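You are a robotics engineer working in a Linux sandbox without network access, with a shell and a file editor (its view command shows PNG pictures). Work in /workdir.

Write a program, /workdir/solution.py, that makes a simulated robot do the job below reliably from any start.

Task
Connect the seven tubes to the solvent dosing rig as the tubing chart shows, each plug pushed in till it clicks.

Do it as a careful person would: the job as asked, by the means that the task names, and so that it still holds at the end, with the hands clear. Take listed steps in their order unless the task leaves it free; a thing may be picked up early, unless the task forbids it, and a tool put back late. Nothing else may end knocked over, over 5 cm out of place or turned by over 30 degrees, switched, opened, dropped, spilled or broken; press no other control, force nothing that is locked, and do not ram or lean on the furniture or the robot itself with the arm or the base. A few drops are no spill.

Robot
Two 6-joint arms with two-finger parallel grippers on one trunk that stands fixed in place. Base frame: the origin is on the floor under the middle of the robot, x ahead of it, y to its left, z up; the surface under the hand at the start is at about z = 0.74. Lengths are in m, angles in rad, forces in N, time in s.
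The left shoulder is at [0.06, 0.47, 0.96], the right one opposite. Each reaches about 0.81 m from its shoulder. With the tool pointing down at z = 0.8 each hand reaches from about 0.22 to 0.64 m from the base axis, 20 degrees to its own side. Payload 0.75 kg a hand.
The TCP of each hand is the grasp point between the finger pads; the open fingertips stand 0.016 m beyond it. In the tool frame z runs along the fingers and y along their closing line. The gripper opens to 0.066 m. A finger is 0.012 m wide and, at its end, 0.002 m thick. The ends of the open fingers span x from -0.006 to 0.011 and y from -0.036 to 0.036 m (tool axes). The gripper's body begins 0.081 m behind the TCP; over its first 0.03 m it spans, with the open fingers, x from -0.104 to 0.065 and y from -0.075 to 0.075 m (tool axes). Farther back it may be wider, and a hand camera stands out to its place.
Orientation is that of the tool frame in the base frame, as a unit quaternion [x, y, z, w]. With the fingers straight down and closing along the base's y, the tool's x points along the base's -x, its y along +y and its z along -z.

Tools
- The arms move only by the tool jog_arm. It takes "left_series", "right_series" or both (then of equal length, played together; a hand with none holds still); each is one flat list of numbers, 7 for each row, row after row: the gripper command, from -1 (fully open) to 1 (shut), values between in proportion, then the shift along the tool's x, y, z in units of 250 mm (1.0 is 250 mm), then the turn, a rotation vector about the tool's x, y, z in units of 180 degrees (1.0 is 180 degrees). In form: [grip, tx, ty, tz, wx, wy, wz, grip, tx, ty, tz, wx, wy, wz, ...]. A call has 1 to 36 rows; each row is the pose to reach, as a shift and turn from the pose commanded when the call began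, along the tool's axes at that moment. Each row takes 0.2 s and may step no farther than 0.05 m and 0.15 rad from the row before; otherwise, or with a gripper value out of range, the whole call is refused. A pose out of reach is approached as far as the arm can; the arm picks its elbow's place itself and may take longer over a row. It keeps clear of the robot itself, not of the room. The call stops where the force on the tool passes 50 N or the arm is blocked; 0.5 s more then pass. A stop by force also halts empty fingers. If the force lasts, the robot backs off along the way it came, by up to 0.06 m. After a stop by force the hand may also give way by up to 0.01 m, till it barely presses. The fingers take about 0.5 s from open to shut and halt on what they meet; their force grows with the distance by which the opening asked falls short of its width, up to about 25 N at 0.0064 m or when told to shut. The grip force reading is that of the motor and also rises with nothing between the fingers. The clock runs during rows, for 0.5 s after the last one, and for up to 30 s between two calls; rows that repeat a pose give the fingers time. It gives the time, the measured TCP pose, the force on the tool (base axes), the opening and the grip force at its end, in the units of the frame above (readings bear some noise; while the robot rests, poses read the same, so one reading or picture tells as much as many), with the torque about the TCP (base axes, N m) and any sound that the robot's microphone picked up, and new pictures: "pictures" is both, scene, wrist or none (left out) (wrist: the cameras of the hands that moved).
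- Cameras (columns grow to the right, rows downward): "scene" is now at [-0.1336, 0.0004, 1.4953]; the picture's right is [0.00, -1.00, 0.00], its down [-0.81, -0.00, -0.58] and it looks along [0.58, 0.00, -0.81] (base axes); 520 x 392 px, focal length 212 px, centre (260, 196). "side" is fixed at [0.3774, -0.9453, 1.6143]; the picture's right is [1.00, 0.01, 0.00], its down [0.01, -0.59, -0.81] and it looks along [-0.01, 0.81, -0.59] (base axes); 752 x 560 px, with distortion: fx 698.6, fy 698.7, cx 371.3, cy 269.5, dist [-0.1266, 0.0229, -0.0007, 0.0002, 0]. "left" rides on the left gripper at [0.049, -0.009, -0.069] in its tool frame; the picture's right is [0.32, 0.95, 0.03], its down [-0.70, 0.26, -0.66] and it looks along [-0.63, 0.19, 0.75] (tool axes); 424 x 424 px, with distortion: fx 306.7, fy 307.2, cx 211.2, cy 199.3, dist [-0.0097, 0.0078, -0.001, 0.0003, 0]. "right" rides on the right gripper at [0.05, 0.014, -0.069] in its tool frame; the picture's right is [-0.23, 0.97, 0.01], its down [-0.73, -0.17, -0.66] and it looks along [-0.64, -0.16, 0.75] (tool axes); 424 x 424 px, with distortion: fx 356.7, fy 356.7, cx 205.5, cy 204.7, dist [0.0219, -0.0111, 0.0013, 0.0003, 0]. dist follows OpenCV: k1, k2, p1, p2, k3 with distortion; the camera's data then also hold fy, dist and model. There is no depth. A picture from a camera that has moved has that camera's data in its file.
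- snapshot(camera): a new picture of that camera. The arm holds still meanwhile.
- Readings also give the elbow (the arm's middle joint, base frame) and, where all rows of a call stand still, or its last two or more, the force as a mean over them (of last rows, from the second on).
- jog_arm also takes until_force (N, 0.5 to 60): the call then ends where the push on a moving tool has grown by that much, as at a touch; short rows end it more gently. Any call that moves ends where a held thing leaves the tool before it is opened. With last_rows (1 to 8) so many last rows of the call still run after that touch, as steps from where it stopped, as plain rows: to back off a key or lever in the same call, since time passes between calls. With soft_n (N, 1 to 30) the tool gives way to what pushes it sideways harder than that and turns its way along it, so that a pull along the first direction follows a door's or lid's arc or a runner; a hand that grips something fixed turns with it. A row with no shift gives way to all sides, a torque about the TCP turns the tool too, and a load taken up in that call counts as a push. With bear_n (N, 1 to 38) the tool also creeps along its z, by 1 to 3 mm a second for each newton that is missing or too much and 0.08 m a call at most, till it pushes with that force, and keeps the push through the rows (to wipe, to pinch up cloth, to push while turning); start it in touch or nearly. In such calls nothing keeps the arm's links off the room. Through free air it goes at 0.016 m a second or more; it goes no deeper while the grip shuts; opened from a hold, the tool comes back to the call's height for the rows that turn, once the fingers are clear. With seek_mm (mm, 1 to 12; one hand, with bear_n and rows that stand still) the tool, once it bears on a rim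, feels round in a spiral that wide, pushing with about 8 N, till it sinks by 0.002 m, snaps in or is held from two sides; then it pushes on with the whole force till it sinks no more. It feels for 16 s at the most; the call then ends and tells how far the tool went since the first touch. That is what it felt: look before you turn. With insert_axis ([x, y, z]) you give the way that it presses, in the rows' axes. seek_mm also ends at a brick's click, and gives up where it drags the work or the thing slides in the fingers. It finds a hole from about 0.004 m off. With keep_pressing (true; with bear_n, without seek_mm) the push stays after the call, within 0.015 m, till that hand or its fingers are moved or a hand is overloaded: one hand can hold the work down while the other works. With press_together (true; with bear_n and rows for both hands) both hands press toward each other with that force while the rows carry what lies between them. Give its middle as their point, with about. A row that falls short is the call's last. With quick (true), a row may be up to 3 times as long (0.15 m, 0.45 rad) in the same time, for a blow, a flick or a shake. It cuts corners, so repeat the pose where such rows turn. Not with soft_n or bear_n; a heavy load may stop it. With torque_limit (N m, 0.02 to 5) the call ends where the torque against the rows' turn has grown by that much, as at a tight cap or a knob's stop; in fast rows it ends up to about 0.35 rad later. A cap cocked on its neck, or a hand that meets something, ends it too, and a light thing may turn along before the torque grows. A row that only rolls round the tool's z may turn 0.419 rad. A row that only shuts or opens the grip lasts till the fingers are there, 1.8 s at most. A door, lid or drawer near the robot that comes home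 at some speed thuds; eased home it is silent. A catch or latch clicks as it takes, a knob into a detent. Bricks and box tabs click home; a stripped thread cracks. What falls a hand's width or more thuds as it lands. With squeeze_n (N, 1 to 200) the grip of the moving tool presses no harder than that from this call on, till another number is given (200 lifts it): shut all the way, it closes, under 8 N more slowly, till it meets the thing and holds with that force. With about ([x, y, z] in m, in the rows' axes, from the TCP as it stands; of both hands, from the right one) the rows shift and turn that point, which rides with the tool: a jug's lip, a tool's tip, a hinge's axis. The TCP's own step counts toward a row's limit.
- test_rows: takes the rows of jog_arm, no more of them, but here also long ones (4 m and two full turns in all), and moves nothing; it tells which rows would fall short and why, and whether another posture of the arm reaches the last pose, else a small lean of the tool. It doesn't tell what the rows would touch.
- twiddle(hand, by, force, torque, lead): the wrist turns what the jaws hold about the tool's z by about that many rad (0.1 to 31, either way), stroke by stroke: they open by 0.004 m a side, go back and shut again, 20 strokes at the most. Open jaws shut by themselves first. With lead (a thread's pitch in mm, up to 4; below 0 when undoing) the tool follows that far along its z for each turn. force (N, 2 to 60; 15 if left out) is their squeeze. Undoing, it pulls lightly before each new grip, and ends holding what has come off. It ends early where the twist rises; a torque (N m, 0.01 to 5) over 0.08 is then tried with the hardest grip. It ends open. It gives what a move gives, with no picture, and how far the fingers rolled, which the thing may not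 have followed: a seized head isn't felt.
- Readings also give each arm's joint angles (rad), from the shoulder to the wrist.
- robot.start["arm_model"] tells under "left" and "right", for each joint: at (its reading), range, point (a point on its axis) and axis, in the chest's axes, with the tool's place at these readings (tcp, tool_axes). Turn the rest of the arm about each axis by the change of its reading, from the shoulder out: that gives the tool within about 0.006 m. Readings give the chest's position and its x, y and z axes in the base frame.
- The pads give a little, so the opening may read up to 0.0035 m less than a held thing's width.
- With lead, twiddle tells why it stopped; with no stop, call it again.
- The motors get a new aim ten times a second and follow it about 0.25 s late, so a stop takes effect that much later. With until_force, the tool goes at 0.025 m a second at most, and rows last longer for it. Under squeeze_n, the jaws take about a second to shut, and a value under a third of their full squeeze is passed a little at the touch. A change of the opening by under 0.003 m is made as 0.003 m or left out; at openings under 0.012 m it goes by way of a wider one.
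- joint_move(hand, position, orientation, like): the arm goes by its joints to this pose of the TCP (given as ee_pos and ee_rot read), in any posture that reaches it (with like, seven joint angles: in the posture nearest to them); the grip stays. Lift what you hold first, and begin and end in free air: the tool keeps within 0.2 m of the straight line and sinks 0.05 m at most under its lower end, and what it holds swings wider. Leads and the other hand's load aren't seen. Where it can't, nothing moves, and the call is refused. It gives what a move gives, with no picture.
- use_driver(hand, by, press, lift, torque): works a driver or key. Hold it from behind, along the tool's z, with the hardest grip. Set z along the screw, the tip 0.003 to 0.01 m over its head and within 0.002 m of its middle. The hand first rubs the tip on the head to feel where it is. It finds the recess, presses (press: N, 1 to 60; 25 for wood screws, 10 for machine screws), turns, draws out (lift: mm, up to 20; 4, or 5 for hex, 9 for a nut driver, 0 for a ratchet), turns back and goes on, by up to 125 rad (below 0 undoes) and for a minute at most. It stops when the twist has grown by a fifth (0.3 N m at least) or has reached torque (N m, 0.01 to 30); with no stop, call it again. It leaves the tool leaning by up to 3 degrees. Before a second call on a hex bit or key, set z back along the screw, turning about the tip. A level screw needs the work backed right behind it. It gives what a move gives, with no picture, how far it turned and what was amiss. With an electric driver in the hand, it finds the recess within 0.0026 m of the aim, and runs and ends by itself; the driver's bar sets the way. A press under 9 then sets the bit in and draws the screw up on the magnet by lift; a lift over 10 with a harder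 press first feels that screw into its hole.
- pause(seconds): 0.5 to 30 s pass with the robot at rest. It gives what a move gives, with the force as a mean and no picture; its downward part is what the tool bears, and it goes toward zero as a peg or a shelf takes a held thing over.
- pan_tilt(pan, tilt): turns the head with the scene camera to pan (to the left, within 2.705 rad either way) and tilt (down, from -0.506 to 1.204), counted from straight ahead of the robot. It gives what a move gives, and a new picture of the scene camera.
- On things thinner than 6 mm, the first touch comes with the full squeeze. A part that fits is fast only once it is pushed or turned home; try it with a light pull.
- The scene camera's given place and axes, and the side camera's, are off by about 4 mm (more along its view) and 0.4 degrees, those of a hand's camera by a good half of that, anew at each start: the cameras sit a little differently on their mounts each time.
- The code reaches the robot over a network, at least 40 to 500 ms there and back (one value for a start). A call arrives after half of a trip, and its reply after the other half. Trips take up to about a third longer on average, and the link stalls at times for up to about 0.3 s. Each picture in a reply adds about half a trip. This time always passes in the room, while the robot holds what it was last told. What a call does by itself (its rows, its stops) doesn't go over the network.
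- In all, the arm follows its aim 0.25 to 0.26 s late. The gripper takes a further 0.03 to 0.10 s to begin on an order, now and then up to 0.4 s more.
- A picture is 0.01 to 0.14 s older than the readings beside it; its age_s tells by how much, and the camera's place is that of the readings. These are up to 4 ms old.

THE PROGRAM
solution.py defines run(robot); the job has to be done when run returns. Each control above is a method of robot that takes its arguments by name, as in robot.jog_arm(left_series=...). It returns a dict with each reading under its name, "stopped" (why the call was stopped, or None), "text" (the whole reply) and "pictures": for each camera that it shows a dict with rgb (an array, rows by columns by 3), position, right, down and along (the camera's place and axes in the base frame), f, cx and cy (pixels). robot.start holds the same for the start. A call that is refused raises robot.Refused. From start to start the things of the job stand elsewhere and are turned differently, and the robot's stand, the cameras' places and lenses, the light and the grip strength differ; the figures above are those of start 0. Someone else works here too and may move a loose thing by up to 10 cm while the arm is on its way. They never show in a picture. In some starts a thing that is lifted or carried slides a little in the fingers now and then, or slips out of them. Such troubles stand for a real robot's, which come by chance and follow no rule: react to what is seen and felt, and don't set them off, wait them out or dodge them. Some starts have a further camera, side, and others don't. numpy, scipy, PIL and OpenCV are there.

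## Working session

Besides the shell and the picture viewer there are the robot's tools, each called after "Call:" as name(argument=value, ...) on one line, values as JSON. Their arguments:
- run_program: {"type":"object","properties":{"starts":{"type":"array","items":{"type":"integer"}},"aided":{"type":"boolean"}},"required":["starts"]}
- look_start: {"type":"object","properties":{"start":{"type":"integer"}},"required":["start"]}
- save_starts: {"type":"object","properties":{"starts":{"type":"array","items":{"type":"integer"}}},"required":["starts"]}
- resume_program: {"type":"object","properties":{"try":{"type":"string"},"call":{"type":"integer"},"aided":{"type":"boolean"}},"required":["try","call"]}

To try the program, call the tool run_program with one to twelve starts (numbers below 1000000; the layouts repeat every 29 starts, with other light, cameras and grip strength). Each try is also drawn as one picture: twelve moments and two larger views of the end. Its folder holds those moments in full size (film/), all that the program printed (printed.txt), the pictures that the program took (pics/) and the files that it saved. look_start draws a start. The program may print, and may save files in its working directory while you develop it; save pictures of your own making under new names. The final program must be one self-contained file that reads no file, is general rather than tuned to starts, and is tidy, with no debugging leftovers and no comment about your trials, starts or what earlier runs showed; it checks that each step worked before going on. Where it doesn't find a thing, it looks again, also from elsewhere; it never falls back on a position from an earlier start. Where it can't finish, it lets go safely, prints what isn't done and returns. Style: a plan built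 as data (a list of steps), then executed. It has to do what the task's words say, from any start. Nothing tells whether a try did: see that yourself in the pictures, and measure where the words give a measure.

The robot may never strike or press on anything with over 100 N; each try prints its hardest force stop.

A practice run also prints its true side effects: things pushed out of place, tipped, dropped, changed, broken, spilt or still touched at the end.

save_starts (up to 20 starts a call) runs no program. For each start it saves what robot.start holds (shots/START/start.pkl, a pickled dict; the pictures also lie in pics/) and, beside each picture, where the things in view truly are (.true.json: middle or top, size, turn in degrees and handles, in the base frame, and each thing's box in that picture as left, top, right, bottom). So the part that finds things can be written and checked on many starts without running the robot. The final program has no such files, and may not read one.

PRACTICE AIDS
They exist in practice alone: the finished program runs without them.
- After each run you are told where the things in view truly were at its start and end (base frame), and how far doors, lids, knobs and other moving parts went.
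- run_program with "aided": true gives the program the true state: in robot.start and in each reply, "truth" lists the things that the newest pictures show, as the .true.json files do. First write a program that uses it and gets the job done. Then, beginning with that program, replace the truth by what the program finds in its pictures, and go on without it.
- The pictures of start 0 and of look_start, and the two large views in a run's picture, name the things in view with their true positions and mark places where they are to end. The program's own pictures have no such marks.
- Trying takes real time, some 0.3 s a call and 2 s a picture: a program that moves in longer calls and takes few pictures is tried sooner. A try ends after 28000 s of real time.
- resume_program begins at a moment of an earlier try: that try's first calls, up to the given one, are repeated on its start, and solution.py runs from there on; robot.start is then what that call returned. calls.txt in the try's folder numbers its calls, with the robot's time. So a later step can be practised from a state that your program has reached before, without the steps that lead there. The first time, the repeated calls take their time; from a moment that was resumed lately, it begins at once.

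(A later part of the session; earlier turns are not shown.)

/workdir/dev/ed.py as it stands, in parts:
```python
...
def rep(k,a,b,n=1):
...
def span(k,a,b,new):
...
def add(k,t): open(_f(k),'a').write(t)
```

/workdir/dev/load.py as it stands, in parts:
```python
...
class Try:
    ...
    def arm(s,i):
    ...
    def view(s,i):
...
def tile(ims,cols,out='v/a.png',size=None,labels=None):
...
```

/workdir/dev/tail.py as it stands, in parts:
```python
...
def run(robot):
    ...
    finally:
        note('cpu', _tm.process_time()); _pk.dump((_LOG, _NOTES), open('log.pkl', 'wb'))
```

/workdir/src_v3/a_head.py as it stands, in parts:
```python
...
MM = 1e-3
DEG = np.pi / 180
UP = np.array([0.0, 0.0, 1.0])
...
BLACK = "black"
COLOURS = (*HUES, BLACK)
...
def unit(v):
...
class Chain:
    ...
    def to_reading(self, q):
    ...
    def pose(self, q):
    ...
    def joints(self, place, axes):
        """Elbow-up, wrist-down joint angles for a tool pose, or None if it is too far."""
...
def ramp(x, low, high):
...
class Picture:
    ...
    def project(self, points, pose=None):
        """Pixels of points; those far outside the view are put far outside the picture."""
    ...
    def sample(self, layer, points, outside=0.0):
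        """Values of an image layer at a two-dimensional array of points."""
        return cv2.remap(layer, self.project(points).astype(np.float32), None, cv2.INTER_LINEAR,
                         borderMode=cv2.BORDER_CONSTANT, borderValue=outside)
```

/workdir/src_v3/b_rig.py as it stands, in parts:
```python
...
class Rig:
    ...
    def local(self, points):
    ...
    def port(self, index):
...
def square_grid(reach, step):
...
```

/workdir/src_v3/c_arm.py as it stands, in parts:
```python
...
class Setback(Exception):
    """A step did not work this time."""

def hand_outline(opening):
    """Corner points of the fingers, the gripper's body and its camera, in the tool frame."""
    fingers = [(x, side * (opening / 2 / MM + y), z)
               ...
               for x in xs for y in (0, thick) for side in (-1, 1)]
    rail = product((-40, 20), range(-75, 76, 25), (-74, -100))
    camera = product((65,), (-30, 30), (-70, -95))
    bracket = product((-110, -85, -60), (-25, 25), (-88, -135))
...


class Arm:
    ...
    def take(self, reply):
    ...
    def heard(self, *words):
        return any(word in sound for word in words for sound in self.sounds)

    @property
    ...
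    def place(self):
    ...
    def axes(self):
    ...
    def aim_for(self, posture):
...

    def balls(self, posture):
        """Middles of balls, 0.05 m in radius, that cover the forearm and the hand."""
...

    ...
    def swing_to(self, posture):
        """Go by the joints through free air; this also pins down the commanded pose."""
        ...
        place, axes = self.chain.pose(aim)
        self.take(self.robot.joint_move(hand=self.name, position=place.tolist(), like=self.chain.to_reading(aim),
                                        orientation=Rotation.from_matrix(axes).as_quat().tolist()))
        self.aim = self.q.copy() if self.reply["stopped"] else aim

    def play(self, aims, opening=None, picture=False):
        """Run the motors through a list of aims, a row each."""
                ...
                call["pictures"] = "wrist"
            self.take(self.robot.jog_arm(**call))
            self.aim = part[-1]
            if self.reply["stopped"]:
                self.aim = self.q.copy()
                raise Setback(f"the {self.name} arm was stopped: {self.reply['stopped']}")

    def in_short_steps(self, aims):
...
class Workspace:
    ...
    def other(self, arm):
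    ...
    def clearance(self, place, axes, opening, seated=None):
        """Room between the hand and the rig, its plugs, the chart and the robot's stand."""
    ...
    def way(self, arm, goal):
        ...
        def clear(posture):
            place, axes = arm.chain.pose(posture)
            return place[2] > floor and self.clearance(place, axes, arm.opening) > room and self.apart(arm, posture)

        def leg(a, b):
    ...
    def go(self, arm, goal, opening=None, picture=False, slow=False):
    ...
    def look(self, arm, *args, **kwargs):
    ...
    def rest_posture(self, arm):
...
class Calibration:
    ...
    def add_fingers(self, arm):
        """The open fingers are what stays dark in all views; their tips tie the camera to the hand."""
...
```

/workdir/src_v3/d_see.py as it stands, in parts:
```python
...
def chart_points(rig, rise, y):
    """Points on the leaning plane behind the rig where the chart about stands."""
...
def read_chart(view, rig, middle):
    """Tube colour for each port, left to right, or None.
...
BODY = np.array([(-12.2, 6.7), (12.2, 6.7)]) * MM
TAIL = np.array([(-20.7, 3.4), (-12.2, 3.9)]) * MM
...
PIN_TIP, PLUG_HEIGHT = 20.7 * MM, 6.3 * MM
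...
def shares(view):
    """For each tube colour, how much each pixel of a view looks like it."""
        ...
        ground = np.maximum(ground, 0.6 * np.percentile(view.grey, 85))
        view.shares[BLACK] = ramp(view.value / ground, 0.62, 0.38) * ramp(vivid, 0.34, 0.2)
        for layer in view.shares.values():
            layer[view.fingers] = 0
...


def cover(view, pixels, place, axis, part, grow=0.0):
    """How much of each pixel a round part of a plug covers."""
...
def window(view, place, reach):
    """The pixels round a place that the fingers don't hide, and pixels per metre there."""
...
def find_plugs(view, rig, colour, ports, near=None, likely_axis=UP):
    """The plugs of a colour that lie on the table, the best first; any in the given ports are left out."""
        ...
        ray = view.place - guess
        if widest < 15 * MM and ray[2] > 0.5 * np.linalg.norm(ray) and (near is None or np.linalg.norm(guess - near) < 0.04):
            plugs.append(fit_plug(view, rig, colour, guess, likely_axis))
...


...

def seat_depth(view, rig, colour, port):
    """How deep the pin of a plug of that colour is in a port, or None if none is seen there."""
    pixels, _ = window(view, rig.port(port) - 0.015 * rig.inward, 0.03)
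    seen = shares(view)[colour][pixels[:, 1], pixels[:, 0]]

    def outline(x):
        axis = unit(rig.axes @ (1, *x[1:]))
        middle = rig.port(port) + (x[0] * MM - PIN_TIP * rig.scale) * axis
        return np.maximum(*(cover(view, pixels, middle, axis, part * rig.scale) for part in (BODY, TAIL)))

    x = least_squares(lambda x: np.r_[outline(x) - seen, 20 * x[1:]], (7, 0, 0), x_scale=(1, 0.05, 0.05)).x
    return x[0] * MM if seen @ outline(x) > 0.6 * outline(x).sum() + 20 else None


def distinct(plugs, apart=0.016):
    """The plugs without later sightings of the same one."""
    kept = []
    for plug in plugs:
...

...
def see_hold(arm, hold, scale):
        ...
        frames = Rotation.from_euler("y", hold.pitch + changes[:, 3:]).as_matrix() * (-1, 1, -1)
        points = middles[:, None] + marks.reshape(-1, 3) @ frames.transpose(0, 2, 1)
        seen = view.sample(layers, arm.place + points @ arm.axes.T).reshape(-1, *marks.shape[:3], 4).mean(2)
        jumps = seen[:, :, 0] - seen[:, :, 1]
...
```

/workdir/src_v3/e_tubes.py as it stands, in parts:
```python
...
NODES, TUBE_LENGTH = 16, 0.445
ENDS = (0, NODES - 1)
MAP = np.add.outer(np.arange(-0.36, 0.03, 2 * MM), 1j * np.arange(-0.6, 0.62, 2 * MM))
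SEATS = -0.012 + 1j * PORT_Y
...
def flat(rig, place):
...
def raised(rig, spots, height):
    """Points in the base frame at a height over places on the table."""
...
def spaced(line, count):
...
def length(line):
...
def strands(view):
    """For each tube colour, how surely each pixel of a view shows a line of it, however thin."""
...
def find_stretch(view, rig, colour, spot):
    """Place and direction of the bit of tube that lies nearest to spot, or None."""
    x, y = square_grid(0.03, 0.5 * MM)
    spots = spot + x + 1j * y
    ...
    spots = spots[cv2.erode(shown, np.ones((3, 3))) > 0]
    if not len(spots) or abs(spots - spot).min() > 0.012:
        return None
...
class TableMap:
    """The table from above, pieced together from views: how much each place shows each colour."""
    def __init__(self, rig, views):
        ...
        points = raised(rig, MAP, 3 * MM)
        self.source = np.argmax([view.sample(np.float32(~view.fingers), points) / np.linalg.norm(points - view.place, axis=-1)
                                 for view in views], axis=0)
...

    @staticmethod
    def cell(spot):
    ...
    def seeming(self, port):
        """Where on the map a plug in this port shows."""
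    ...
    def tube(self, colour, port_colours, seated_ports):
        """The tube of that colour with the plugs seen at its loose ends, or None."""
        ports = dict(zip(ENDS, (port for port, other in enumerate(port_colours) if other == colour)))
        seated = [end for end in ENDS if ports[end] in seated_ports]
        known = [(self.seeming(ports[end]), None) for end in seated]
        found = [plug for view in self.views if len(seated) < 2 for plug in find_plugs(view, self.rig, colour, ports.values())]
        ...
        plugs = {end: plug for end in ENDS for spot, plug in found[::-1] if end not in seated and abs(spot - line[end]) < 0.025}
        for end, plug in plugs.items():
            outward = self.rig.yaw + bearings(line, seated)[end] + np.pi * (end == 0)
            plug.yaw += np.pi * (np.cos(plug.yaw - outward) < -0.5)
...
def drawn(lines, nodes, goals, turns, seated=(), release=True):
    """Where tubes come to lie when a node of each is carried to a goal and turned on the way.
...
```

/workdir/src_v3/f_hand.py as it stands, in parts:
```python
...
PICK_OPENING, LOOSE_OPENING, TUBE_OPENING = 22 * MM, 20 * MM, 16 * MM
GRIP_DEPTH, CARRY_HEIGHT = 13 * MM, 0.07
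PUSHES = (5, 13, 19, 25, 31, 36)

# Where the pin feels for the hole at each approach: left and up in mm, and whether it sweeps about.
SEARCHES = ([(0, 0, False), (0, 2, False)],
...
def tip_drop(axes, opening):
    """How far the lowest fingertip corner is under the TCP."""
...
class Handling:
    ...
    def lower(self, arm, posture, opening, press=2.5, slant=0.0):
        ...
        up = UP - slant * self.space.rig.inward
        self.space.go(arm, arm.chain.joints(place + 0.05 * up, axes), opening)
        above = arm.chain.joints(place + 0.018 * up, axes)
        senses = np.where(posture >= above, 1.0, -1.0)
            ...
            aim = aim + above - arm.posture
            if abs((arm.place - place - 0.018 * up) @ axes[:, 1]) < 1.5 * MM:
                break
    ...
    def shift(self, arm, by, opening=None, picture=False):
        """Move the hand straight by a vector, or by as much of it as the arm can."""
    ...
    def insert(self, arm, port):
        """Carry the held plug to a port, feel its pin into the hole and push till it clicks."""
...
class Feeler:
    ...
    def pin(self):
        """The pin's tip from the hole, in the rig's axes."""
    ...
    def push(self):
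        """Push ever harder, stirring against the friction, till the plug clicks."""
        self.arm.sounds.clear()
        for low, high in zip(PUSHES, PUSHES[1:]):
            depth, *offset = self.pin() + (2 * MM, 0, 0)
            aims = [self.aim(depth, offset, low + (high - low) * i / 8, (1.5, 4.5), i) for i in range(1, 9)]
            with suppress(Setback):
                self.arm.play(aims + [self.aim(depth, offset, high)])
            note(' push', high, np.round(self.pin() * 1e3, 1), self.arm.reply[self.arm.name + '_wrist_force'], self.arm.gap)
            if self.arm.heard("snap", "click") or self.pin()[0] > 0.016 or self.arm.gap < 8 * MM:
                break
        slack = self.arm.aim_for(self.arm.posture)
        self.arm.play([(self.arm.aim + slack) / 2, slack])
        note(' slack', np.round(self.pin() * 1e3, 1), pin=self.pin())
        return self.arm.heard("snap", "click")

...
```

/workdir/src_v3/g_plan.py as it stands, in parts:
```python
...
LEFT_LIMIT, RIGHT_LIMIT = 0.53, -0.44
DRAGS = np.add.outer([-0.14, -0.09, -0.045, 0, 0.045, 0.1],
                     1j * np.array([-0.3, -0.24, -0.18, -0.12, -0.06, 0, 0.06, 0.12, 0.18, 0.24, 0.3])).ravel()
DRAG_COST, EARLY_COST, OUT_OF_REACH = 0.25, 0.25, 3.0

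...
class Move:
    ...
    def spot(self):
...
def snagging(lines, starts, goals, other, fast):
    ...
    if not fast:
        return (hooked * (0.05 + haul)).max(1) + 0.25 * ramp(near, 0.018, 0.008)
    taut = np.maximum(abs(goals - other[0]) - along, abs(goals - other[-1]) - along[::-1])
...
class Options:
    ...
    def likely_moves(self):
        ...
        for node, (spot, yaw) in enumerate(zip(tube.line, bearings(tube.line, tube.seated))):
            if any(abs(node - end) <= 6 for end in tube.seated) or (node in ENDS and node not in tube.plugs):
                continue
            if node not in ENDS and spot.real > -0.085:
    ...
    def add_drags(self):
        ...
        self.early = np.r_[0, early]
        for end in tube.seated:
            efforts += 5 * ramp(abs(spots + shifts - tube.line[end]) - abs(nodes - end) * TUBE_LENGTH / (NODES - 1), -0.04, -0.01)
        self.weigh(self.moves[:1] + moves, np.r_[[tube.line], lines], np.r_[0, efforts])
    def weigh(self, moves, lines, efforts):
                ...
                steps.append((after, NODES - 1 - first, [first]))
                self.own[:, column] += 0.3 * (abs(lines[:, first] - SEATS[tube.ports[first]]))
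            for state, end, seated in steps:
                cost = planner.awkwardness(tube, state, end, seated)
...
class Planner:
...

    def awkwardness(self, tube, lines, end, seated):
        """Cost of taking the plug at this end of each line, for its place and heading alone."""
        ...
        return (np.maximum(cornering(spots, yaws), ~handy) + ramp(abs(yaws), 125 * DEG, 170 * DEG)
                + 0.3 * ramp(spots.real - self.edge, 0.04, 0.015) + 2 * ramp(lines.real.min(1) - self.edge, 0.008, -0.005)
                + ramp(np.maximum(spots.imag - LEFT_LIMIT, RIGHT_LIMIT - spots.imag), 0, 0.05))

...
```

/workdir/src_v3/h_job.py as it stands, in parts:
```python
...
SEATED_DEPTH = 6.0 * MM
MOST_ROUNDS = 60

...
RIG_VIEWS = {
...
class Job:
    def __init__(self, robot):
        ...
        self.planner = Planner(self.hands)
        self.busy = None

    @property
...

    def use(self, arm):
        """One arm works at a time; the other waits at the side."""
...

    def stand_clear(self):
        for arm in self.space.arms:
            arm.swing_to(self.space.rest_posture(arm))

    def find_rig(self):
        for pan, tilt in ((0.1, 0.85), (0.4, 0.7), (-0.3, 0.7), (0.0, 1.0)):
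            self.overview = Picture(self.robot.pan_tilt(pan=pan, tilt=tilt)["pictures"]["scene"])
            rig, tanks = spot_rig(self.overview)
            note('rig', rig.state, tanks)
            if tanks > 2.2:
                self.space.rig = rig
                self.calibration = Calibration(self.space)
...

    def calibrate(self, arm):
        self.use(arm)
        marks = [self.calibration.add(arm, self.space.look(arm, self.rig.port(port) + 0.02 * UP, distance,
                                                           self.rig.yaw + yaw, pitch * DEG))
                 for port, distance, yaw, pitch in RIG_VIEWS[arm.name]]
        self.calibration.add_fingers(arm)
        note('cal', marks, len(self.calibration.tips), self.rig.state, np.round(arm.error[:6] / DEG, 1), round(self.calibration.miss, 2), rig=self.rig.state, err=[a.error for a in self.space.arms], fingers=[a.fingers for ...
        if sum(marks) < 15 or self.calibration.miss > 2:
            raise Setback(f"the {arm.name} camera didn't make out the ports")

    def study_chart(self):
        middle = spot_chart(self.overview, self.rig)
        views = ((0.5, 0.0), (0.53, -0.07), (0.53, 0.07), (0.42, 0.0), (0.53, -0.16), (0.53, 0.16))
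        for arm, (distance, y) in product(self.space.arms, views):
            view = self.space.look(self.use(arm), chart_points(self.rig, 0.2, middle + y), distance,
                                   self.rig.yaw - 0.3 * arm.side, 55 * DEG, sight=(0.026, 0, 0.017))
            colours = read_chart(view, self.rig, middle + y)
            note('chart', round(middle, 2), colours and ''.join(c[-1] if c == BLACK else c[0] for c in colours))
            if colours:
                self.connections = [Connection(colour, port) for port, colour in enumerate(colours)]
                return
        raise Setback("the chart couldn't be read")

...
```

View /workdir/v/a.png

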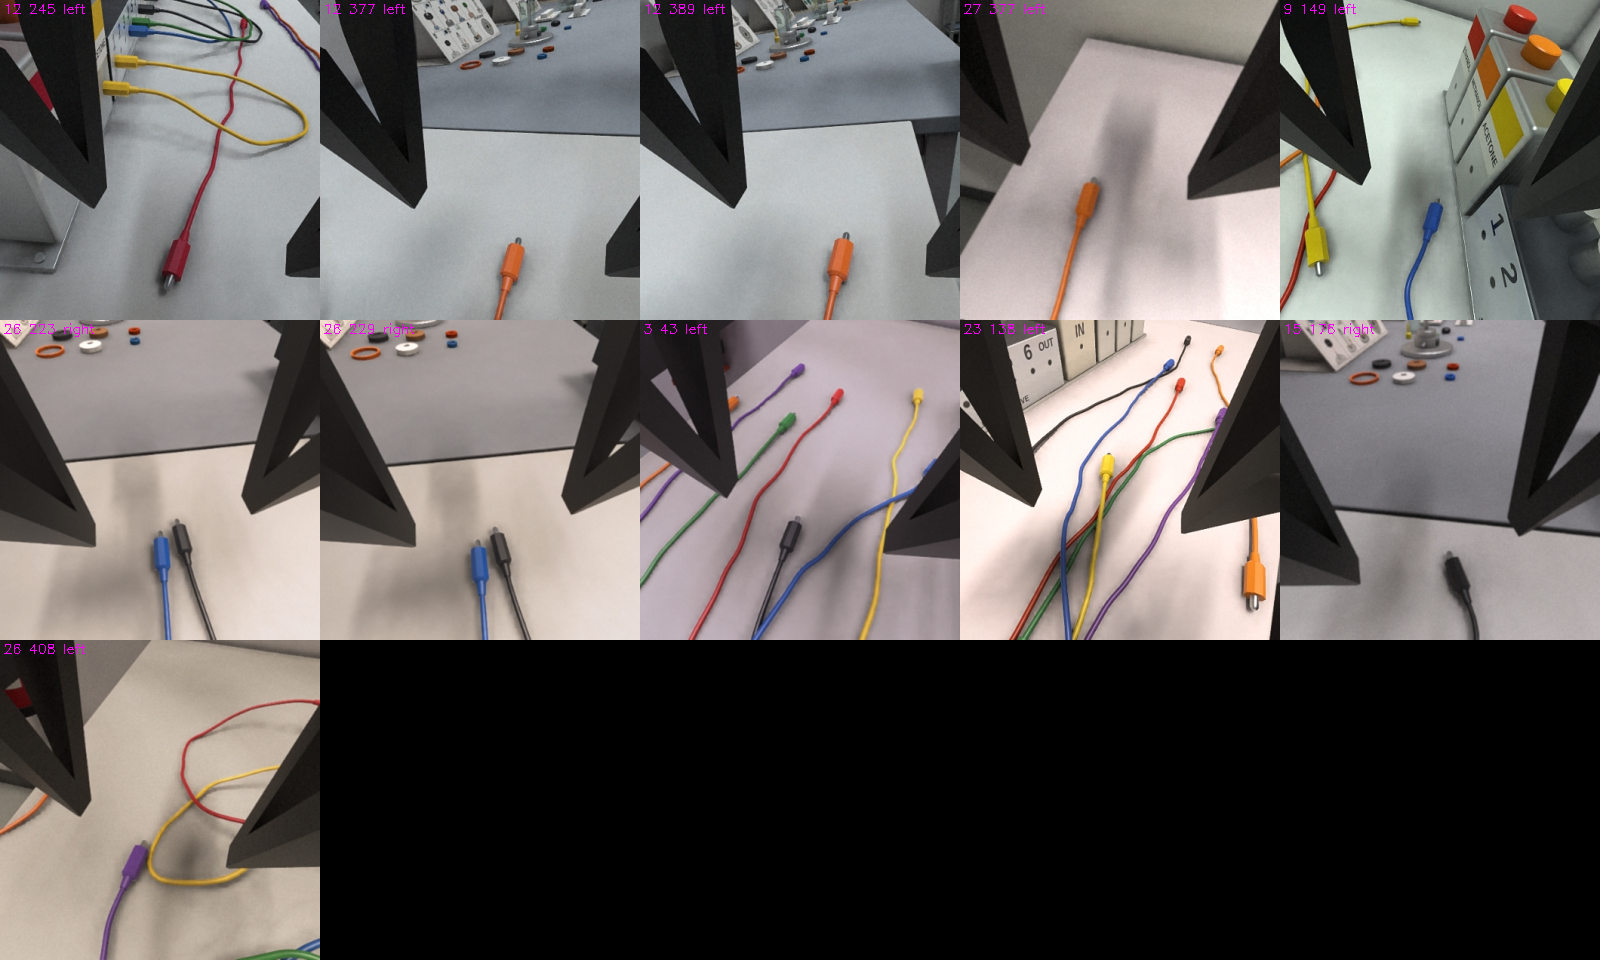

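```bash
cd /workdir; cat > /tmp/c.py <<'E'
exec(open('/workdir/dev/load.py').read())
import re
for n,I in (('013_start12',list(range(377,384))+list(range(390,396))),('013_start9',range(149,154))):
    T=Try(n)
    for i in I:
        a=T.arm(i); o=T.log[i][2]; print(i,len(T.log[i][1].get(a.name+'_series',[]))//7,np.round(T.rig.local(a.place)*1e3),round((a.place[2]-tip_drop(a.axes,a.gap)-T.rig.table)*1e3),np.round(a.axes[:,1]@T.rig.axes,2),o[a.name+'_wrist_force'],a.gap,round(T.sp.clearance(a.place,a.axes,a.gap)*1e3,1),np.round(a.q,2))
ims=[]
for n,i,c in (('013_start26',223,'black'),('013_start3',43,'black'),('013_start23',138,'yellow')):
    T=Try(n); v=T.view(i); ims.append(shares(v)[c]); m=[m for m in T.notes if m[1]=='MOVE' and m[0]<=i][-1][2]
    print([(np.round(flat(T.rig,p.place),3),round(p.match,2)) for p in find_plugs(v,T.rig,c,[])],np.round(m['spot'],3))
T=Try('013_start1')
for i in (341,440): v=T.view(i); ims.append(strands(v)['orange']*shares(v)['orange'])
tile(ims,5,size=(300,300))
F=[]
for d in sorted(glob.glob('runs/013_*/out.txt')):
    F+=[float(x) for x in re.findall(r'lowered.*, (\S+)\]',open(d).read())]
print(np.percentile(F,[0,5,25,50,75,90,95,99,100]))
E
python3 /tmp/c.py
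```

```text
377 20 [-264. -288.   77.] 93 [0.96 0.07 0.26] [-1.7, 5.6, 0.6] 0.0657 65.6 [-1.26  1.18  0.32  0.22  1.32  0.22]
378 5 [-218. -337.   35.] 58 [0.98 0.11 0.17] [0.2, -0.5, 1.9] 0.0216 76.6 [-1.13  1.07  0.83 -0.23  0.4   0.54]
379 4 [-220. -335.   -9.] 15 [0.98 0.11 0.16] [-3.5, 5.4, 1.6] 0.0216 71.5 [-1.13  1.15  0.82 -0.26  0.35  0.57]
380 4 [-232. -329.   -5.] 19 [0.98 0.1  0.14] [-2.0, 4.1, 1.9] 0.0216 60.8 [-1.14  1.09  0.93 -0.36  0.29  0.65]
381 4 [-234. -335.   -8.] 17 [0.99 0.1  0.14] [-3.6, 4.5, 1.6] 0.0216 58.6 [-1.14  1.12  0.89 -0.34  0.31  0.63]
382 2 [-233. -334.  -19.] 5 [0.98 0.1  0.14] [-1.9, 3.0, 4.7] 0.0216 59.8 [-1.14  1.14  0.88 -0.36  0.29  0.65]
383 3 [-233. -333.  -26.] 0 [0.98 0.1  0.14] [-1.1, 1.2, 2.3] 0.0 59.6 [-1.14  1.15  0.88 -0.36  0.29  0.66]
390 4 [-237. -334.   34.] 58 [ 0.98 -0.09  0.17] [0.3, -0.8, 1.2] 0.0219 72.0 [-1.12  1.09  0.75 -0.33  0.59  0.77]
391 4 [-239. -334.   -7.] 17 [ 0.98 -0.1   0.17] [-3.2, 5.9, 2.0] 0.0219 60.8 [-1.13  1.17  0.73 -0.37  0.54  0.81]
392 4 [-251. -328.   -7.] 17 [ 0.99 -0.1   0.14] [-2.0, 4.9, 2.5] 0.0219 50.9 [-1.13  1.12  0.84 -0.43  0.5   0.85]
393 4 [-254. -332.   -4.] 20 [ 0.98 -0.11  0.14] [-2.6, 4.8, 2.5] 0.0219 49.0 [-1.14  1.12  0.82 -0.43  0.51  0.86]
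394 2 [-252. -331.  -24.] 0 [ 0.99 -0.1   0.13] [-4.0, 8.3, 5.9] 0.0221 49.5 [-1.13  1.17  0.8  -0.45  0.49  0.87]
395 3 [-252. -330.  -26.] 0 [ 0.99 -0.1   0.13] [-3.5, 5.2, 5.3] 0.0 48.7 [-1.13  1.17  0.8  -0.45  0.49  0.86]
149 24 [-55. 128.  79.] 102 [-0.92  0.3  -0.24] [-2.3, 1.9, 0.5] 0.066 38.7 [-0.57  0.4   1.74  0.19  0.77 -1.93]
150 4 [-30. 156.  27.] 53 [-0.91  0.31 -0.26] [-2.2, 2.6, 1.5] 0.0216 10.0 [-0.66  0.62  1.65  0.77  0.89 -2.45]
151 4 [-29. 151.  -6.] 18 [-0.91  0.32 -0.26] [-2.6, 2.2, 0.9] 0.0216 8.9 [-0.67  0.71  1.63  0.81  0.85 -2.51]
152 2 [-26. 151. -14.] 9 [-0.91  0.32 -0.28] [-7.4, 1.5, 17.1] 0.0221 6.0 [-0.67  0.73  1.63  0.84  0.82 -2.56]
153 3 [-24. 151. -14.] 13 [-0.9   0.32 -0.29] [-5.1, 1.7, 14.4] 0.0 12.9 [-0.67  0.74  1.63  0.85  0.82 -2.57]
[] (-0.134-0.414j)
[] (-0.136+0.041j)
[(np.complex128(-0.141+0.041j), np.float64(0.92))] (-0.174+0.106j)
[ 0.3    1.375  4.8    7.1    9.1   11.45  13.8   18.035 20.   ]
```

View /workdir/v/a.png

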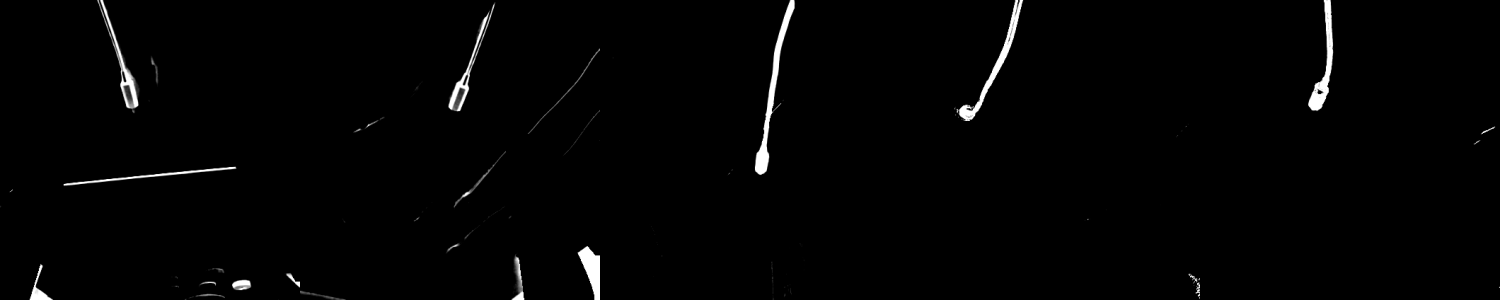

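```bash
cd /workdir; cat dev/ed.py; cat > /tmp/ed1.py <<'E'
exec(open('/workdir/dev/ed.py').read())
# memory
rep('a','''        return cv2.remap(layer, self.project(points).astype(np.float32), None, cv2.INTER_LINEAR,
                         borderMode=cv2.BORDER_CONSTANT, borderValue=outside)''','''        pixels = np.concatenate([np.float32(self.project(part)) for part in np.array_split(points, 1 + points.size // 90000)])
        return cv2.remap(layer, pixels, None, cv2.INTER_LINEAR, borderMode=cv2.BORDER_CONSTANT, borderValue=outside)''')
rep('d','''        points = middles[:, None] + marks.reshape(-1, 3) @ frames.transpose(0, 2, 1)
        seen = view.sample(layers, arm.place + points @ arm.axes.T).reshape''','''        points = marks.reshape(-1, 3) @ (arm.axes @ frames).transpose(0, 2, 1)
        points += (arm.place + middles @ arm.axes.T)[:, None]
        seen = view.sample(layers, points).reshape''')
# outline
rep('c','''    rail = product((-40, 20), range(-75, 76, 25), (-74, -100))
''','''    rail = [(x, y, z) for x, y, z in product(range(-40, 21, 10), range(-75, 76, 15), (-74, -100)) if abs(y) == 75 or x in (-40, 20)]
''')
rep('c','def hand_outline(opening):','@cache\ndef hand_outline(opening):')
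# black gloss
rep('d','''        view.shares[BLACK] = ramp(view.value / ground, 0.62, 0.38) * ramp(vivid, 0.34, 0.2)
''','''        dull = ramp(vivid, 0.34, 0.2)
        dark = np.float32(ramp(view.value / ground, 0.62, 0.38) * dull)
        with_gloss = cv2.morphologyEx(dark, cv2.MORPH_CLOSE, np.ones((11, 11)))
        view.shares[BLACK] = np.maximum(dark, with_gloss * ramp(view.value / ground, 0.72, 0.58) * dull)
''')
# seat depth with occlusion
span('d','def seat_depth','def distinct','''def seat_depth(view, rig, colour, port):
    """How deep the pin of a plug of that colour is in a port, or None if none is seen there."""
    pixels, _ = window(view, rig.port(port) - 0.015 * rig.inward, 0.03)
    others = np.max([layer for other, layer in shares(view).items() if other != colour], axis=0)
    pixels = pixels[cv2.dilate(cv2.erode(others, np.ones((3, 3))), np.ones((7, 7)))[pixels[:, 1], pixels[:, 0]] < 0.5]
    seen = shares(view)[colour][pixels[:, 1], pixels[:, 0]]

    def outline(x):
        axis = unit(rig.axes @ (1, *x[1:]))
        middle = rig.port(port) + (x[0] * MM - PIN_TIP * rig.scale) * axis
        return np.maximum(*(cover(view, pixels, middle, axis, part * rig.scale) for part in (BODY, TAIL)))

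    x = least_squares(lambda x: np.r_[outline(x) - seen, 20 * x[1:]], (7, 0, 0), x_scale=(1, 0.05, 0.05)).x
    return x[0] * MM if seen @ outline(x) > 0.6 * outline(x).sum() + 10 else None


''')
rep('d','np.linalg.norm(guess - near) < 0.04','np.linalg.norm(guess - near) < 0.06')
# sounds and refusals
rep('c','''        return any(word in sound for word in words for sound in self.sounds)
''','''        """Whether such a sound has come since it was last asked for."""
        before, self.sounds = self.sounds, [sound for sound in self.sounds if not any(word in sound for word in words)]
        return len(self.sounds) < len(before)

    def order(self, control, **arguments):
        try:
            self.take(control(**arguments))
        except self.robot.Refused as refusal:
            raise Setback(f"the {self.name} arm refused a move: {refusal}") from refusal
        if self.reply["stopped"]:
            self.aim = self.q.copy()
            raise Setback(f"the {self.name} arm was stopped: {self.reply['stopped']}")
''')
rep('c','''        self.take(self.robot.joint_move(hand=self.name, position=place.tolist(), like=self.chain.to_reading(aim),
                                        orientation=Rotation.from_matrix(axes).as_quat().tolist()))
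        self.aim = self.q.copy() if self.reply["stopped"] else aim
''','''        self.order(self.robot.joint_move, hand=self.name, position=place.tolist(), like=self.chain.to_reading(aim),
                   orientation=Rotation.from_matrix(axes).as_quat().tolist())
        self.aim = aim
''')
rep('c','''            self.take(self.robot.jog_arm(**call))
            self.aim = part[-1]
            if self.reply["stopped"]:
                self.aim = self.q.copy()
                raise Setback(f"the {self.name} arm was stopped: {self.reply['stopped']}")
''','''            self.order(self.robot.jog_arm, **call)
            self.aim = part[-1]
''')
rep('c','''    def balls(self, posture):''','''    def moved(self, posture, shift):
        """That posture with its tool shifted."""
        place, axes = self.chain.pose(posture)
        posture = self.chain.joints(place + shift, axes)
        if posture is None:
            raise Setback(f"the {self.name} arm can't reach that far")
        return posture

    def balls(self, posture):''')
rep('f','''        self.space.go(arm, arm.chain.joints(place + 0.05 * up, axes), opening)
        above = arm.chain.joints(place + 0.018 * up, axes)''','''        self.space.go(arm, arm.moved(posture, 0.05 * up), opening)
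        above = arm.moved(posture, LINE_UP_HEIGHT * up)''')
rep('f','place - 0.018 * up','place - LINE_UP_HEIGHT * up')
rep('f','GRIP_DEPTH, CARRY_HEIGHT = 13 * MM, 0.07','GRIP_DEPTH, LINE_UP_HEIGHT, CARRY_HEIGHT = 13 * MM, 22 * MM, 0.07')
rep('f','''        place, axes = arm.chain.pose(posture)
        self.space.go(arm, arm.chain.joints(place + height * UP, axes), slow=True)
        arm.play([arm.aim_for(arm.chain.joints(place + rise * UP, axes)) for rise''','''        self.space.go(arm, arm.moved(posture, height * UP), slow=True)
        arm.play([arm.aim_for(arm.moved(posture, rise * UP)) for rise''')
rep('f','''        self.arm.sounds.clear()
''','''        self.arm.heard(*CLICKS)
''')
rep('f','''            if self.arm.heard("snap", "click") or self.pin()''','''            clicked = self.arm.heard(*CLICKS)
            if clicked or self.pin()''')
rep('f','''        return self.arm.heard("snap", "click")''','''        return clicked or self.arm.heard(*CLICKS)''')
rep('f','PUSHES = (5, 13, 19, 25, 31, 36)\n','PUSHES = (5, 13, 19, 25, 31, 36)\nCLICKS = ("snap", "click")\n')
# map: overlap, overhang
span('e','        self.source = np.argmax(','    @staticmethod','''        nearness = np.array([view.sample(np.float32(~view.fingers), points) / np.linalg.norm(points - view.place, axis=-1)
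                             for view in views])
        self.source = nearness.argmax(0)
        light = np.choose(self.source, [view.sample(cv2.medianBlur(view.value, 5), points) for view in views])
        light = np.log(light[:54, abs(MAP[0].imag) < 0.35] + 0.02)
        self.edge = MAP[max(find_peaks(np.percentile(light[4:] - light[:-4], 60, axis=1), height=0.1)[0], default=0) + 2, 0].real
        # The views overlap, or a raised tube would fall between them.
        parts = [(view, strands(view), (near > 0.85 * nearness[:2].max(0)) & (MAP.real > self.edge + 2 * MM))
                 for view, near in zip(views, nearness)]
        self.layers = {colour: np.max([view.sample(lines[colour], points) * part for view, lines, part in parts], axis=0)
                       for colour in COLOURS}

''')
rep('e','''        for end, plug in plugs.items():
            outward''','''        for end in set(ENDS) - set(seated) - set(plugs):
            if line[end].real < self.edge + 0.03 and 0.08 < length(line) < TUBE_LENGTH:
                line = spaced(np.insert(line, end + (end > 0), line[end] - (TUBE_LENGTH - length(line))), NODES)
        for end, plug in plugs.items():
            outward''')
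rep('e','''        """The tube of that colour with the plugs seen at its loose ends, or None."""''','''        """The tube of that colour with the plugs seen at its loose ends, or None.

        A part that hangs over the table's edge is drawn as if the table went on.
        """''')
rep('e','''    x, y = square_grid(0.03, 0.5 * MM)''','''    x, y = square_grid(0.045, 0.5 * MM)''')
rep('e','abs(spots - spot).min() > 0.012','abs(spots - spot).min() > 0.03')
# planner
rep('g','[-0.14, -0.09, -0.045, 0, 0.045, 0.1]','[-0.14, -0.09, -0.045, 0, 0.045, 0.1, 0.15]')
rep('g','''            if any(abs(node - end) <= 6 for end in tube.seated) or (node in ENDS and node not in tube.plugs):
                continue''','''            takeable = node in tube.plugs if node in ENDS else spot.real > self.planner.edge + 0.015
            if not takeable or any(abs(node - end) <= 6 for end in tube.seated):
                continue''')
rep('g','''                self.own[:, column] += 0.3 * (abs(lines[:, first] - SEATS[tube.ports[first]]))
''','''                carried = SEATS[tube.ports[first]] - lines[:, first]
                pushed = carried.imag * np.sign((lines[:, NODES - 1 - first] - lines[:, first]).imag)
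                self.own[:, column] += 0.3 * abs(carried) + planner.bulging(lines, after, pushed)
''')
rep('g','''        for end in tube.seated:
            efforts += 5''','''        for end in tube.loose:
            pushed = shifts.imag * np.sign((tube.line[end] - spots).imag) * abs(nodes - end) / (NODES - 1)
            efforts += planner.bulging(before, lines, 2 * pushed)
        for end in tube.seated:
            efforts += 5''')
rep('g','''    def awkwardness(self''','''    def bulging(self, before, after, pushed):
        """Cost of pushing a tube so far ahead of the hand that it may bow out over the table's edge."""
        room = np.minimum(before.real.min(1), after.real.min(1)) - self.edge - 0.12 * pushed
        return 2 * ramp(room, 0.035, 0) * ramp(pushed, 0.02, 0.12)

    def awkwardness(self''')
rep('g','''+ 2 * ramp(lines.real.min(1) - self.edge, 0.008, -0.005)
''','''
                + np.interp(lines.real.min(1) - self.edge, (-0.3, -0.005, 0.008), (8, 2, 0))
''')
rep('g','''0.04, 0.015) \n''','''0.04, 0.015)\n''')
rep('g','DRAG_COST, EARLY_COST, OUT_OF_REACH = 0.25, 0.25, 3.0','DRAG_COST, EARLY_COST, OUT_OF_REACH = 0.25, 0.25, 12.0')
rep('g','''        return (hooked * (0.05 + haul)).max(1) + 0.25 * ramp(near, 0.018, 0.008)''','''        by_plug = ramp(np.abs(starts - other[[0, -1]]).min(1), 0.035, 0.025)
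        return (hooked * (0.05 + haul)).max(1) + (0.25 + 0.4 * by_plug) * ramp(near, 0.018, 0.008)''')
E
python3 /tmp/ed1.py; sed -n '/def connect_all/,$p' src/h_job.py | head -5; grep -a -h "stopped in" runs/013_start12/out.txt | head -1
```

```text
import glob
def _f(k): return glob.glob(f'/workdir/src/{k}_*.py')[0]
def rep(k,a,b,n=1):
    s=open(_f(k)).read(); assert s.count(a)>=1 and (n==0 or s.count(a)==n),(k,a,s.count(a)); open(_f(k),'w').write(s.replace(a,b))
def span(k,a,b,new):
    s=open(_f(k)).read(); assert s.count(a)==1,(k,a,s.count(a)); i=s.index(a); j=s.index(b,i+1) if b else len(s); open(_f(k),'w').write(s[:i]+new+s[j:])
def add(k,t): open(_f(k),'a').write(t)
    def connect_all(self):
        searches = 0
        for _ in range(MOST_ROUNDS):
            move = None
            try:
[248 654.1]    !! jog_arm stopped in row 2 (left hand): the force on the tool passed its limit at 59 N (the readings are from after the stop); the commanded pose is now the measured one 
```

```bash
cd /workdir; cat > /tmp/ed2.py <<'E'
exec(open('/workdir/dev/ed.py').read())
rep('h','MOST_ROUNDS = 60','MOST_ROUNDS, MOST_SEARCHES = 70, 8')
rep('h','        self.busy = None\n','        self.busy = self.space.arms[0]\n')
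rep('h','''    def use(self, arm):''','''    def made_connections(self):
        return [c for c in self.connections if c.port in self.space.seated]

    def use(self, arm):''')
span('h','    def stand_clear','    def find_rig','''    def stand_clear(self):
        for arm in self.space.arms:
            rest = self.space.rest_posture(arm)
            try:
                arm.swing_to(rest)
            except Setback:
                self.hands.shift(arm, 0.08 * UP)
                arm.play([arm.aim_for(rest)])
                arm.swing_to(rest)

''')
span('h','    def calibrate','    def study_chart','''    def calibrate(self, arm):
        self.use(arm)
        for turned in (0.0, 0.2, -0.2):
            marks = 0
            for port, distance, yaw, pitch in RIG_VIEWS[arm.name]:
                with suppress(Setback):
                    view = self.space.look(arm, self.rig.port(port) + 0.02 * UP, distance, self.rig.yaw + yaw + turned, pitch * DEG)
                    marks += self.calibration.add(arm, view)
            self.calibration.add_fingers(arm)
            note('cal', marks, len(self.calibration.tips), self.rig.state, np.round(arm.error[:6] / DEG, 1), round(self.calibration.miss, 2), rig=self.rig.state, err=[a.error for a in self.space.arms], fingers=[a.fingers for a in self.space.arms])
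            if marks >= 15 and self.calibration.miss < 2:
                return
        raise Setback(f"the {arm.name} camera didn't make out the ports")

''')
rep('h','''            view = self.space.look(self.use(arm), chart_points(self.rig, 0.2, middle + y), distance,
                                   self.rig.yaw - 0.3 * arm.side, 55 * DEG, sight=(0.026, 0, 0.017))
            colours = read_chart(view, self.rig, middle + y)
            note('chart', round(middle, 2), colours and ''.join(c[-1] if c == BLACK else c[0] for c in colours))
            if colours:
                self.connections = [Connection(colour, port) for port, colour in enumerate(colours)]
                return
''','''            with suppress(Setback):
                view = self.space.look(self.use(arm), chart_points(self.rig, 0.2, middle + y), distance,
                                       self.rig.yaw - 0.3 * arm.side, 55 * DEG, sight=(0.026, 0, 0.017))
                colours = read_chart(view, self.rig, middle + y)
                note('chart', round(middle, 2), colours and ''.join(c[-1] if c == BLACK else c[0] for c in colours))
                if colours:
                    self.connections = [Connection(colour, port) for port, colour in enumerate(colours)]
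                    return
''')
span('h','    def connect_all',None,'''    def connect_all(self):
        """Look, plan and make the plan's first move, till every plug has clicked and is seen to sit."""
        searches = 0
        for _ in range(MOST_ROUNDS):
            move = None
            searches += 1
            try:
                if not self.open_connections() or sum(arm.heard("pop") for arm in self.space.arms):
                    self.inspect(self.made_connections()[::int(self.busy.side)])
                elif searches == MOST_SEARCHES // 2:
                    self.inspect(self.open_connections())
                if not self.open_connections():
                    return
                move = self.planner.next_move(*self.survey(searches - 1))
                if move:
                    searches = 0
                    note('MOVE', move.kind, move.tube.colour, 'tube to', PORT_NAMES[move.tube.ports[ENDS[move.node > 7]]], move.arm.name, move.node, np.round(move.spot, 3), np.round(move.shift, 2), round(move.turn / DEG), spot=move.spot, shift=move.shift)
                    self.planner.remember(move)
                    self.make(*self.look_closely(move))
            except Exception as trouble:
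                note('SETBACK', move and move.tube.colour, trouble, '' if isinstance(trouble, Setback) else _tb.format_exc())
                print(f"Setback{f' with the {move.tube.colour} tube' if move else ''}: {trouble}")
                self.recover(move)
            if searches >= MOST_SEARCHES:
                raise Setback("no way to go on was found")
        raise Setback("it took too many moves")

    def clear_hands(self):
        self.recover()
        for arm in (self.busy, self.space.other(self.busy)):
            self.space.rest(arm)

    def give_up(self, steps_left, trouble):
        with suppress(Exception):
            self.clear_hands()
        print(f"Stopped: {trouble}")
        print("Not done:", "; ".join(map(str, self.open_connections() or steps_left)))


def run(robot):
    job = Job(robot)
    left, right = job.space.arms
    plan = [("stand clear", job.stand_clear, ()),
            ("find the rig", job.find_rig, ()),
            ("calibrate the right arm", job.calibrate, (right,)),
            ("calibrate the left arm", job.calibrate, (left,)),
            ("read the chart", job.study_chart, ()),
            ("connect and check the tubes", job.connect_all, ()),
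            ("clear the hands", job.clear_hands, ())]
    for done, (_, step, arguments) in enumerate(plan):
        try:
            step(*arguments)
        except Exception as trouble:
            note('GIVEUP', _tb.format_exc())
            return job.give_up([name for name, _, _ in plan[done:]], trouble)
    print("All seven tubes are connected as the chart shows.")
''')
E
python3 /tmp/ed2.py; sed -i "s/note('cpu', _tm.process_time())/note('cpu', _tm.process_time(), __import__('resource').getrusage(0).ru_maxrss)/" dev/tail.py
cat > dev/replan.py <<'E'
exec(open('/workdir/dev/load.py').read())
# replan.py cols try call... : trace and plan anew from a logged survey
res=2.4*MM; ims=[];L=[]
X,Y=np.meshgrid(np.arange(0.03,-0.5,-res),np.arange(0.62,-0.5,-res),indexing='ij')
def px(z): return (int(round((0.62-z.imag)/res)),int(round((0.03-z.real)/res)))
def note(*a,**k):
    if a[0]=='plan': print('   ',*a)
for a in sys.argv[2:]:
    if '_' in a: T=Try(a); continue
    i=int(a); n=[n for n in T.notes if n[0]==i and n[1]=='survey'][0][2]
    V=[T.view(k) for k in sorted({k for k,c in T.file if k<=i and c!='scene'})[-n['views']:]]
    J=job(T); T.sp.seated=set(n['seated']); M=TableMap(T.rig,V); tubes=[t for t in (M.tube(c,J.port_colours,T.sp.seated) for c in COLOURS) if t]
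    m=J.planner.next_move(tubes,M.edge)
    print(T.name,i,' '.join(f"{t.colour[:3]}{round(length(t.line)*100)}{'?'*(len(t.loose)-len(t.plugs))}" for t in tubes),round(M.edge,3),m and (m.kind,m.tube.colour,m.node,np.round(m.shift,2),m.arm.name))
    P=raised(T.rig,X+1j*Y,3*MM); src=np.argmax([v.sample(np.float32(~v.fingers),P)/np.linalg.norm(P-v.place,axis=-1) for v in V[:2]],axis=0)
    im=np.uint8(np.clip(np.choose(src[...,None],[v.sample(v.rgb/np.percentile(v.grey,80)*0.85,P) for v in V[:2]]),0,1)*255).copy()
    for t in tubes:
        for z in t.line if t.loose else []: cv2.circle(im,px(z),1,(255,0,255),-1)
    if m:
        cv2.circle(im,px(m.spot),5,(255,0,255),1)
        if m.shift:
            cv2.arrowedLine(im,px(m.spot),px(m.spot+m.shift),(255,0,255),1,tipLength=0.1)
            for z in drawn(m.tube.line[None],np.array([m.node]),np.array([m.spot+m.shift]),np.array([m.turn]),m.tube.seated)[0]: cv2.circle(im,px(z),1,(0,200,200),-1)
    ims.append(im); L.append(f'{T.name[9:]} {i}')
tile(ims,int(sys.argv[1]),labels=L)
E
grep -a survey runs/013_start7/out.txt | tail -7 | cut -c1-90; python3 dev/replan.py 3 013_start6 354 376 378 380 013_start7 24 388 410 454 480 013_start1 313 339 438
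```

```text
[454 1394.7] survey 0 2 red47 ora21 yel44 gre46 blu46 pur46 bla44 -0.32
[467 1432.5] survey 0 2 red46 ora23 yel44 gre47 blu46 pur46 bla44 -0.318
[480 1470.3] survey 0 2 red46 yel44 gre46 blu46 pur46 bla44 -0.32
[493 1502.3] survey 0 2 red46 yel44 gre46 blu46 pur46 bla44 -0.32
[516 1562.8] survey 0 2 red46 yel44 gre47 blu46 pur46 bla44 -0.32
[536 1616.2] survey 0 2 red46 yel44 gre47 blu46 pur46 bla44 -0.32
[538 1623.3] survey 1 2 red46 yel44 gre46 blu45 pur46 bla44 -0.26
    plan ora*0:0.34
013_start6 354 red46 ora46 yel44 gre46 blu46 pur46 bla44 -0.32 ('drag', 'orange', 0, np.complex128(0.06j), 'left')
    plan ora*0:4.35
013_start6 376 red46 ora24? yel44 gre46 blu46 pur46 bla44 -0.32 ('rake', 'orange', 7, np.float64(-0.05), 'left')
013_start6 378 red46 ora10? yel44 gre46 blu46 pur46 bla45 -0.356 None
    plan ora*0:0.78
013_start6 380 red47 ora53? yel44 gre46 blu46 pur46 bla45 -0.32 ('drag', 'orange', 4, np.complex128(0.04+0j), 'left')
    plan yel*0:0.76 red*0:0.79 blu*0:1.31 pur15:0.09 gre*0:0.36 bla*15:0.57
013_start7 24 red46 yel46 gre46 blu46 pur46 bla47 -0.318 ('drag', 'blue', 15, np.complex128(-0.04-0.06j), 'right')
    plan gre*0:0.52 ora0:0.44 bla*!15:0.69
013_start7 388 red46 ora48 yel44 gre46 blu46 pur46 bla47 -0.318 ('drag', 'black', 14, np.complex128(-0.18j), 'left')
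    plan gre*0:0.50 bla*!15:0.67
013_start7 410 red47 yel44 gre47 blu46 pur46 bla47 -0.32 ('drag', 'black', 15, np.complex128(-0.04-0.18j), 'left')
    plan ora*0:2.65 gre*0:0.78
013_start7 454 red47 ora23 yel44 gre46 blu46 pur46 bla44 -0.32 ('drag', 'orange', 2, np.complex128(-0.04+0j), 'left')
    plan gre*15:0.40
013_start7 480 red46 yel44 gre46 blu46 pur46 bla46 -0.32 ('drag', 'green', 15, np.complex128(-0.24j), 'right')
    plan ora*15:0.63 pur0:0.00
013_start1 313 red45 ora43 yel44 gre44 blu42 pur44 bla44 -0.302 ('drag', 'orange', 0, np.complex128(0.24j), 'left')
    plan ora*0:11.73
013_start1 339 red45 ora47 yel44 gre44 blu42 pur44 bla44 -0.304 ('drag', 'orange', 12, np.complex128(-0.18j), 'right')
    plan ora*15:4.61
013_start1 438 red45 ora44 yel44 gre43 blu42 pur44 bla44 -0.304 ('drag', 'orange', 7, np.complex128(0.04+0.06j), 'right')
```

View /workdir/v/a.png

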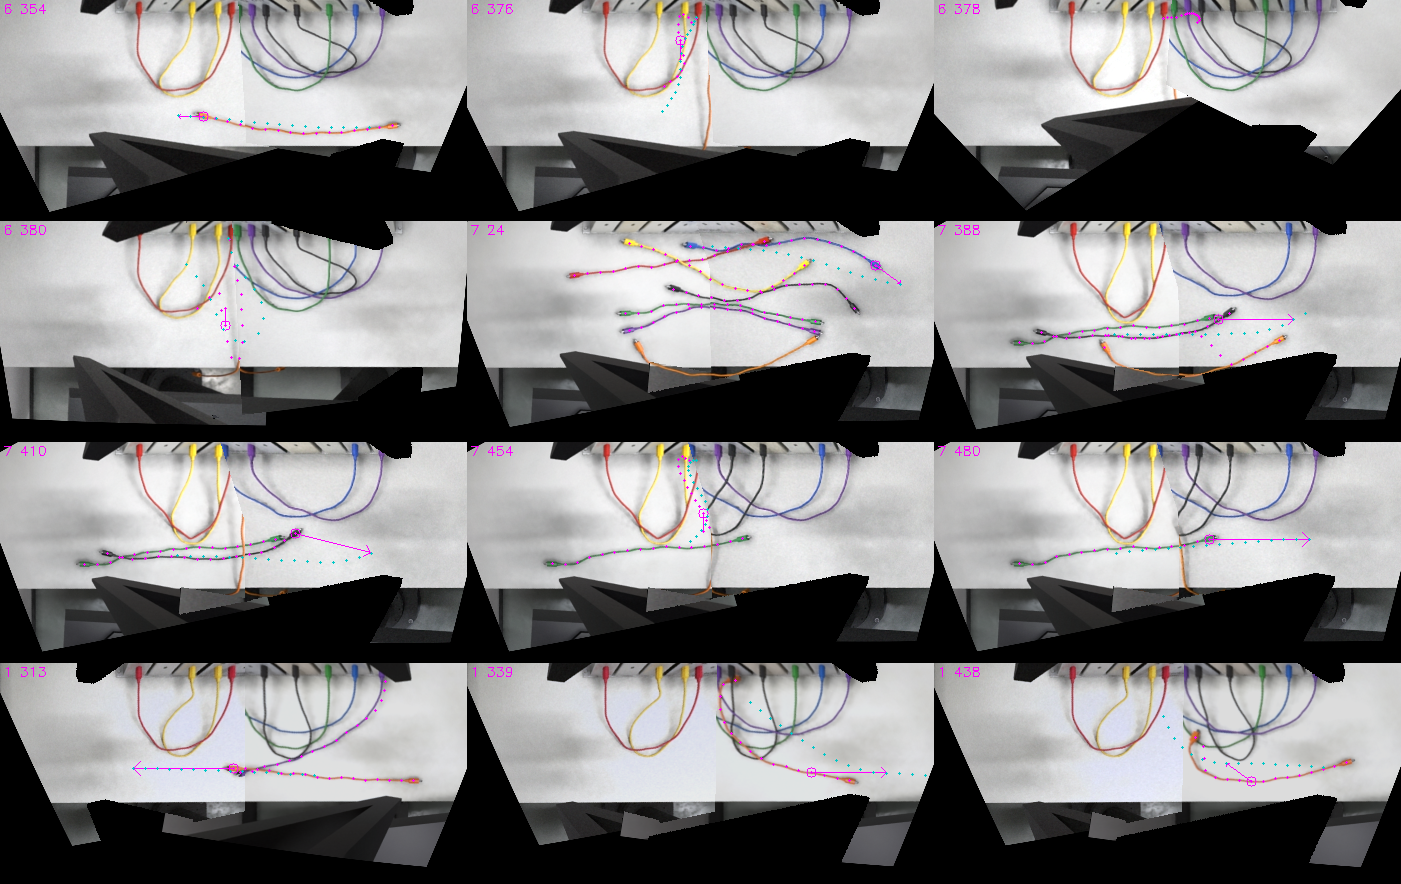

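```bash
cd /workdir; cat > /tmp/c.py <<'E'
exec(open('/workdir/dev/load.py').read())
ims=[]
for a,i in (('013_start6',376),('013_start7',24),('013_start7',480)):
    T=Try(a); n=[n for n in T.notes if n[0]==i and n[1]=='survey'][0][2]
    V=[T.view(k) for k in sorted({k for k,c in T.file if k<=i and c!='scene'})[-n['views']:]]
    M=TableMap(T.rig,V); ims+= [V[0].raw,V[1].raw,cv2.copyMakeBorder(M.layers['orange'][::-1,::-1][:,90:514].astype(np.float32),0,424-MAP.shape[0],0,0,0)]
    print([[(np.round(flat(T.rig,p.place),2),round(p.match,2)) for p in find_plugs(v,T.rig,'orange',[1,5])] for v in V],M.seeming(5),[np.round(T.rig.local(v.place),2) for v in V])
tile(ims,3)
E
python3 /tmp/c.py
```

```text
[[], []] (0.012360088021577873+0.030773207815633218j) [array([-0.24,  0.44,  0.41]), array([-0.19, -0.37,  0.41])]
[[(np.complex128(-0.27+0.21j), np.float64(0.9)), (np.complex128(-0.34-0j), np.float64(0.7))], [(np.complex128(-0.26-0.21j), np.float64(0.88)), (np.complex128(-0.33-0.05j), np.float64(0.72)), (np.complex128(-0.34+0.01j), np.float64(0.68)), (np.complex128(-0.33-0.06j), np.float64(0.6)), (np.complex128(-0.34+0.08j), np.float64(0.59)), (np.complex128(-0.32+0.13j), np.float64(0.56)), (np.complex128(-0.33+0.11j), np.float64(0.55))]] (0.011027727617367014+0.02972227157800813j) [array([-0.23,  0.46,  0.41]), array([-0.22, -0.39,  0.4 ])]
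[[], [(np.complex128(-0.33-0j), np.float64(0.65))]] (0.011249085411425188+0.02907738682369383j) [array([-0.23,  0.46,  0.4 ]), array([-0.22, -0.39,  0.4 ])]
```

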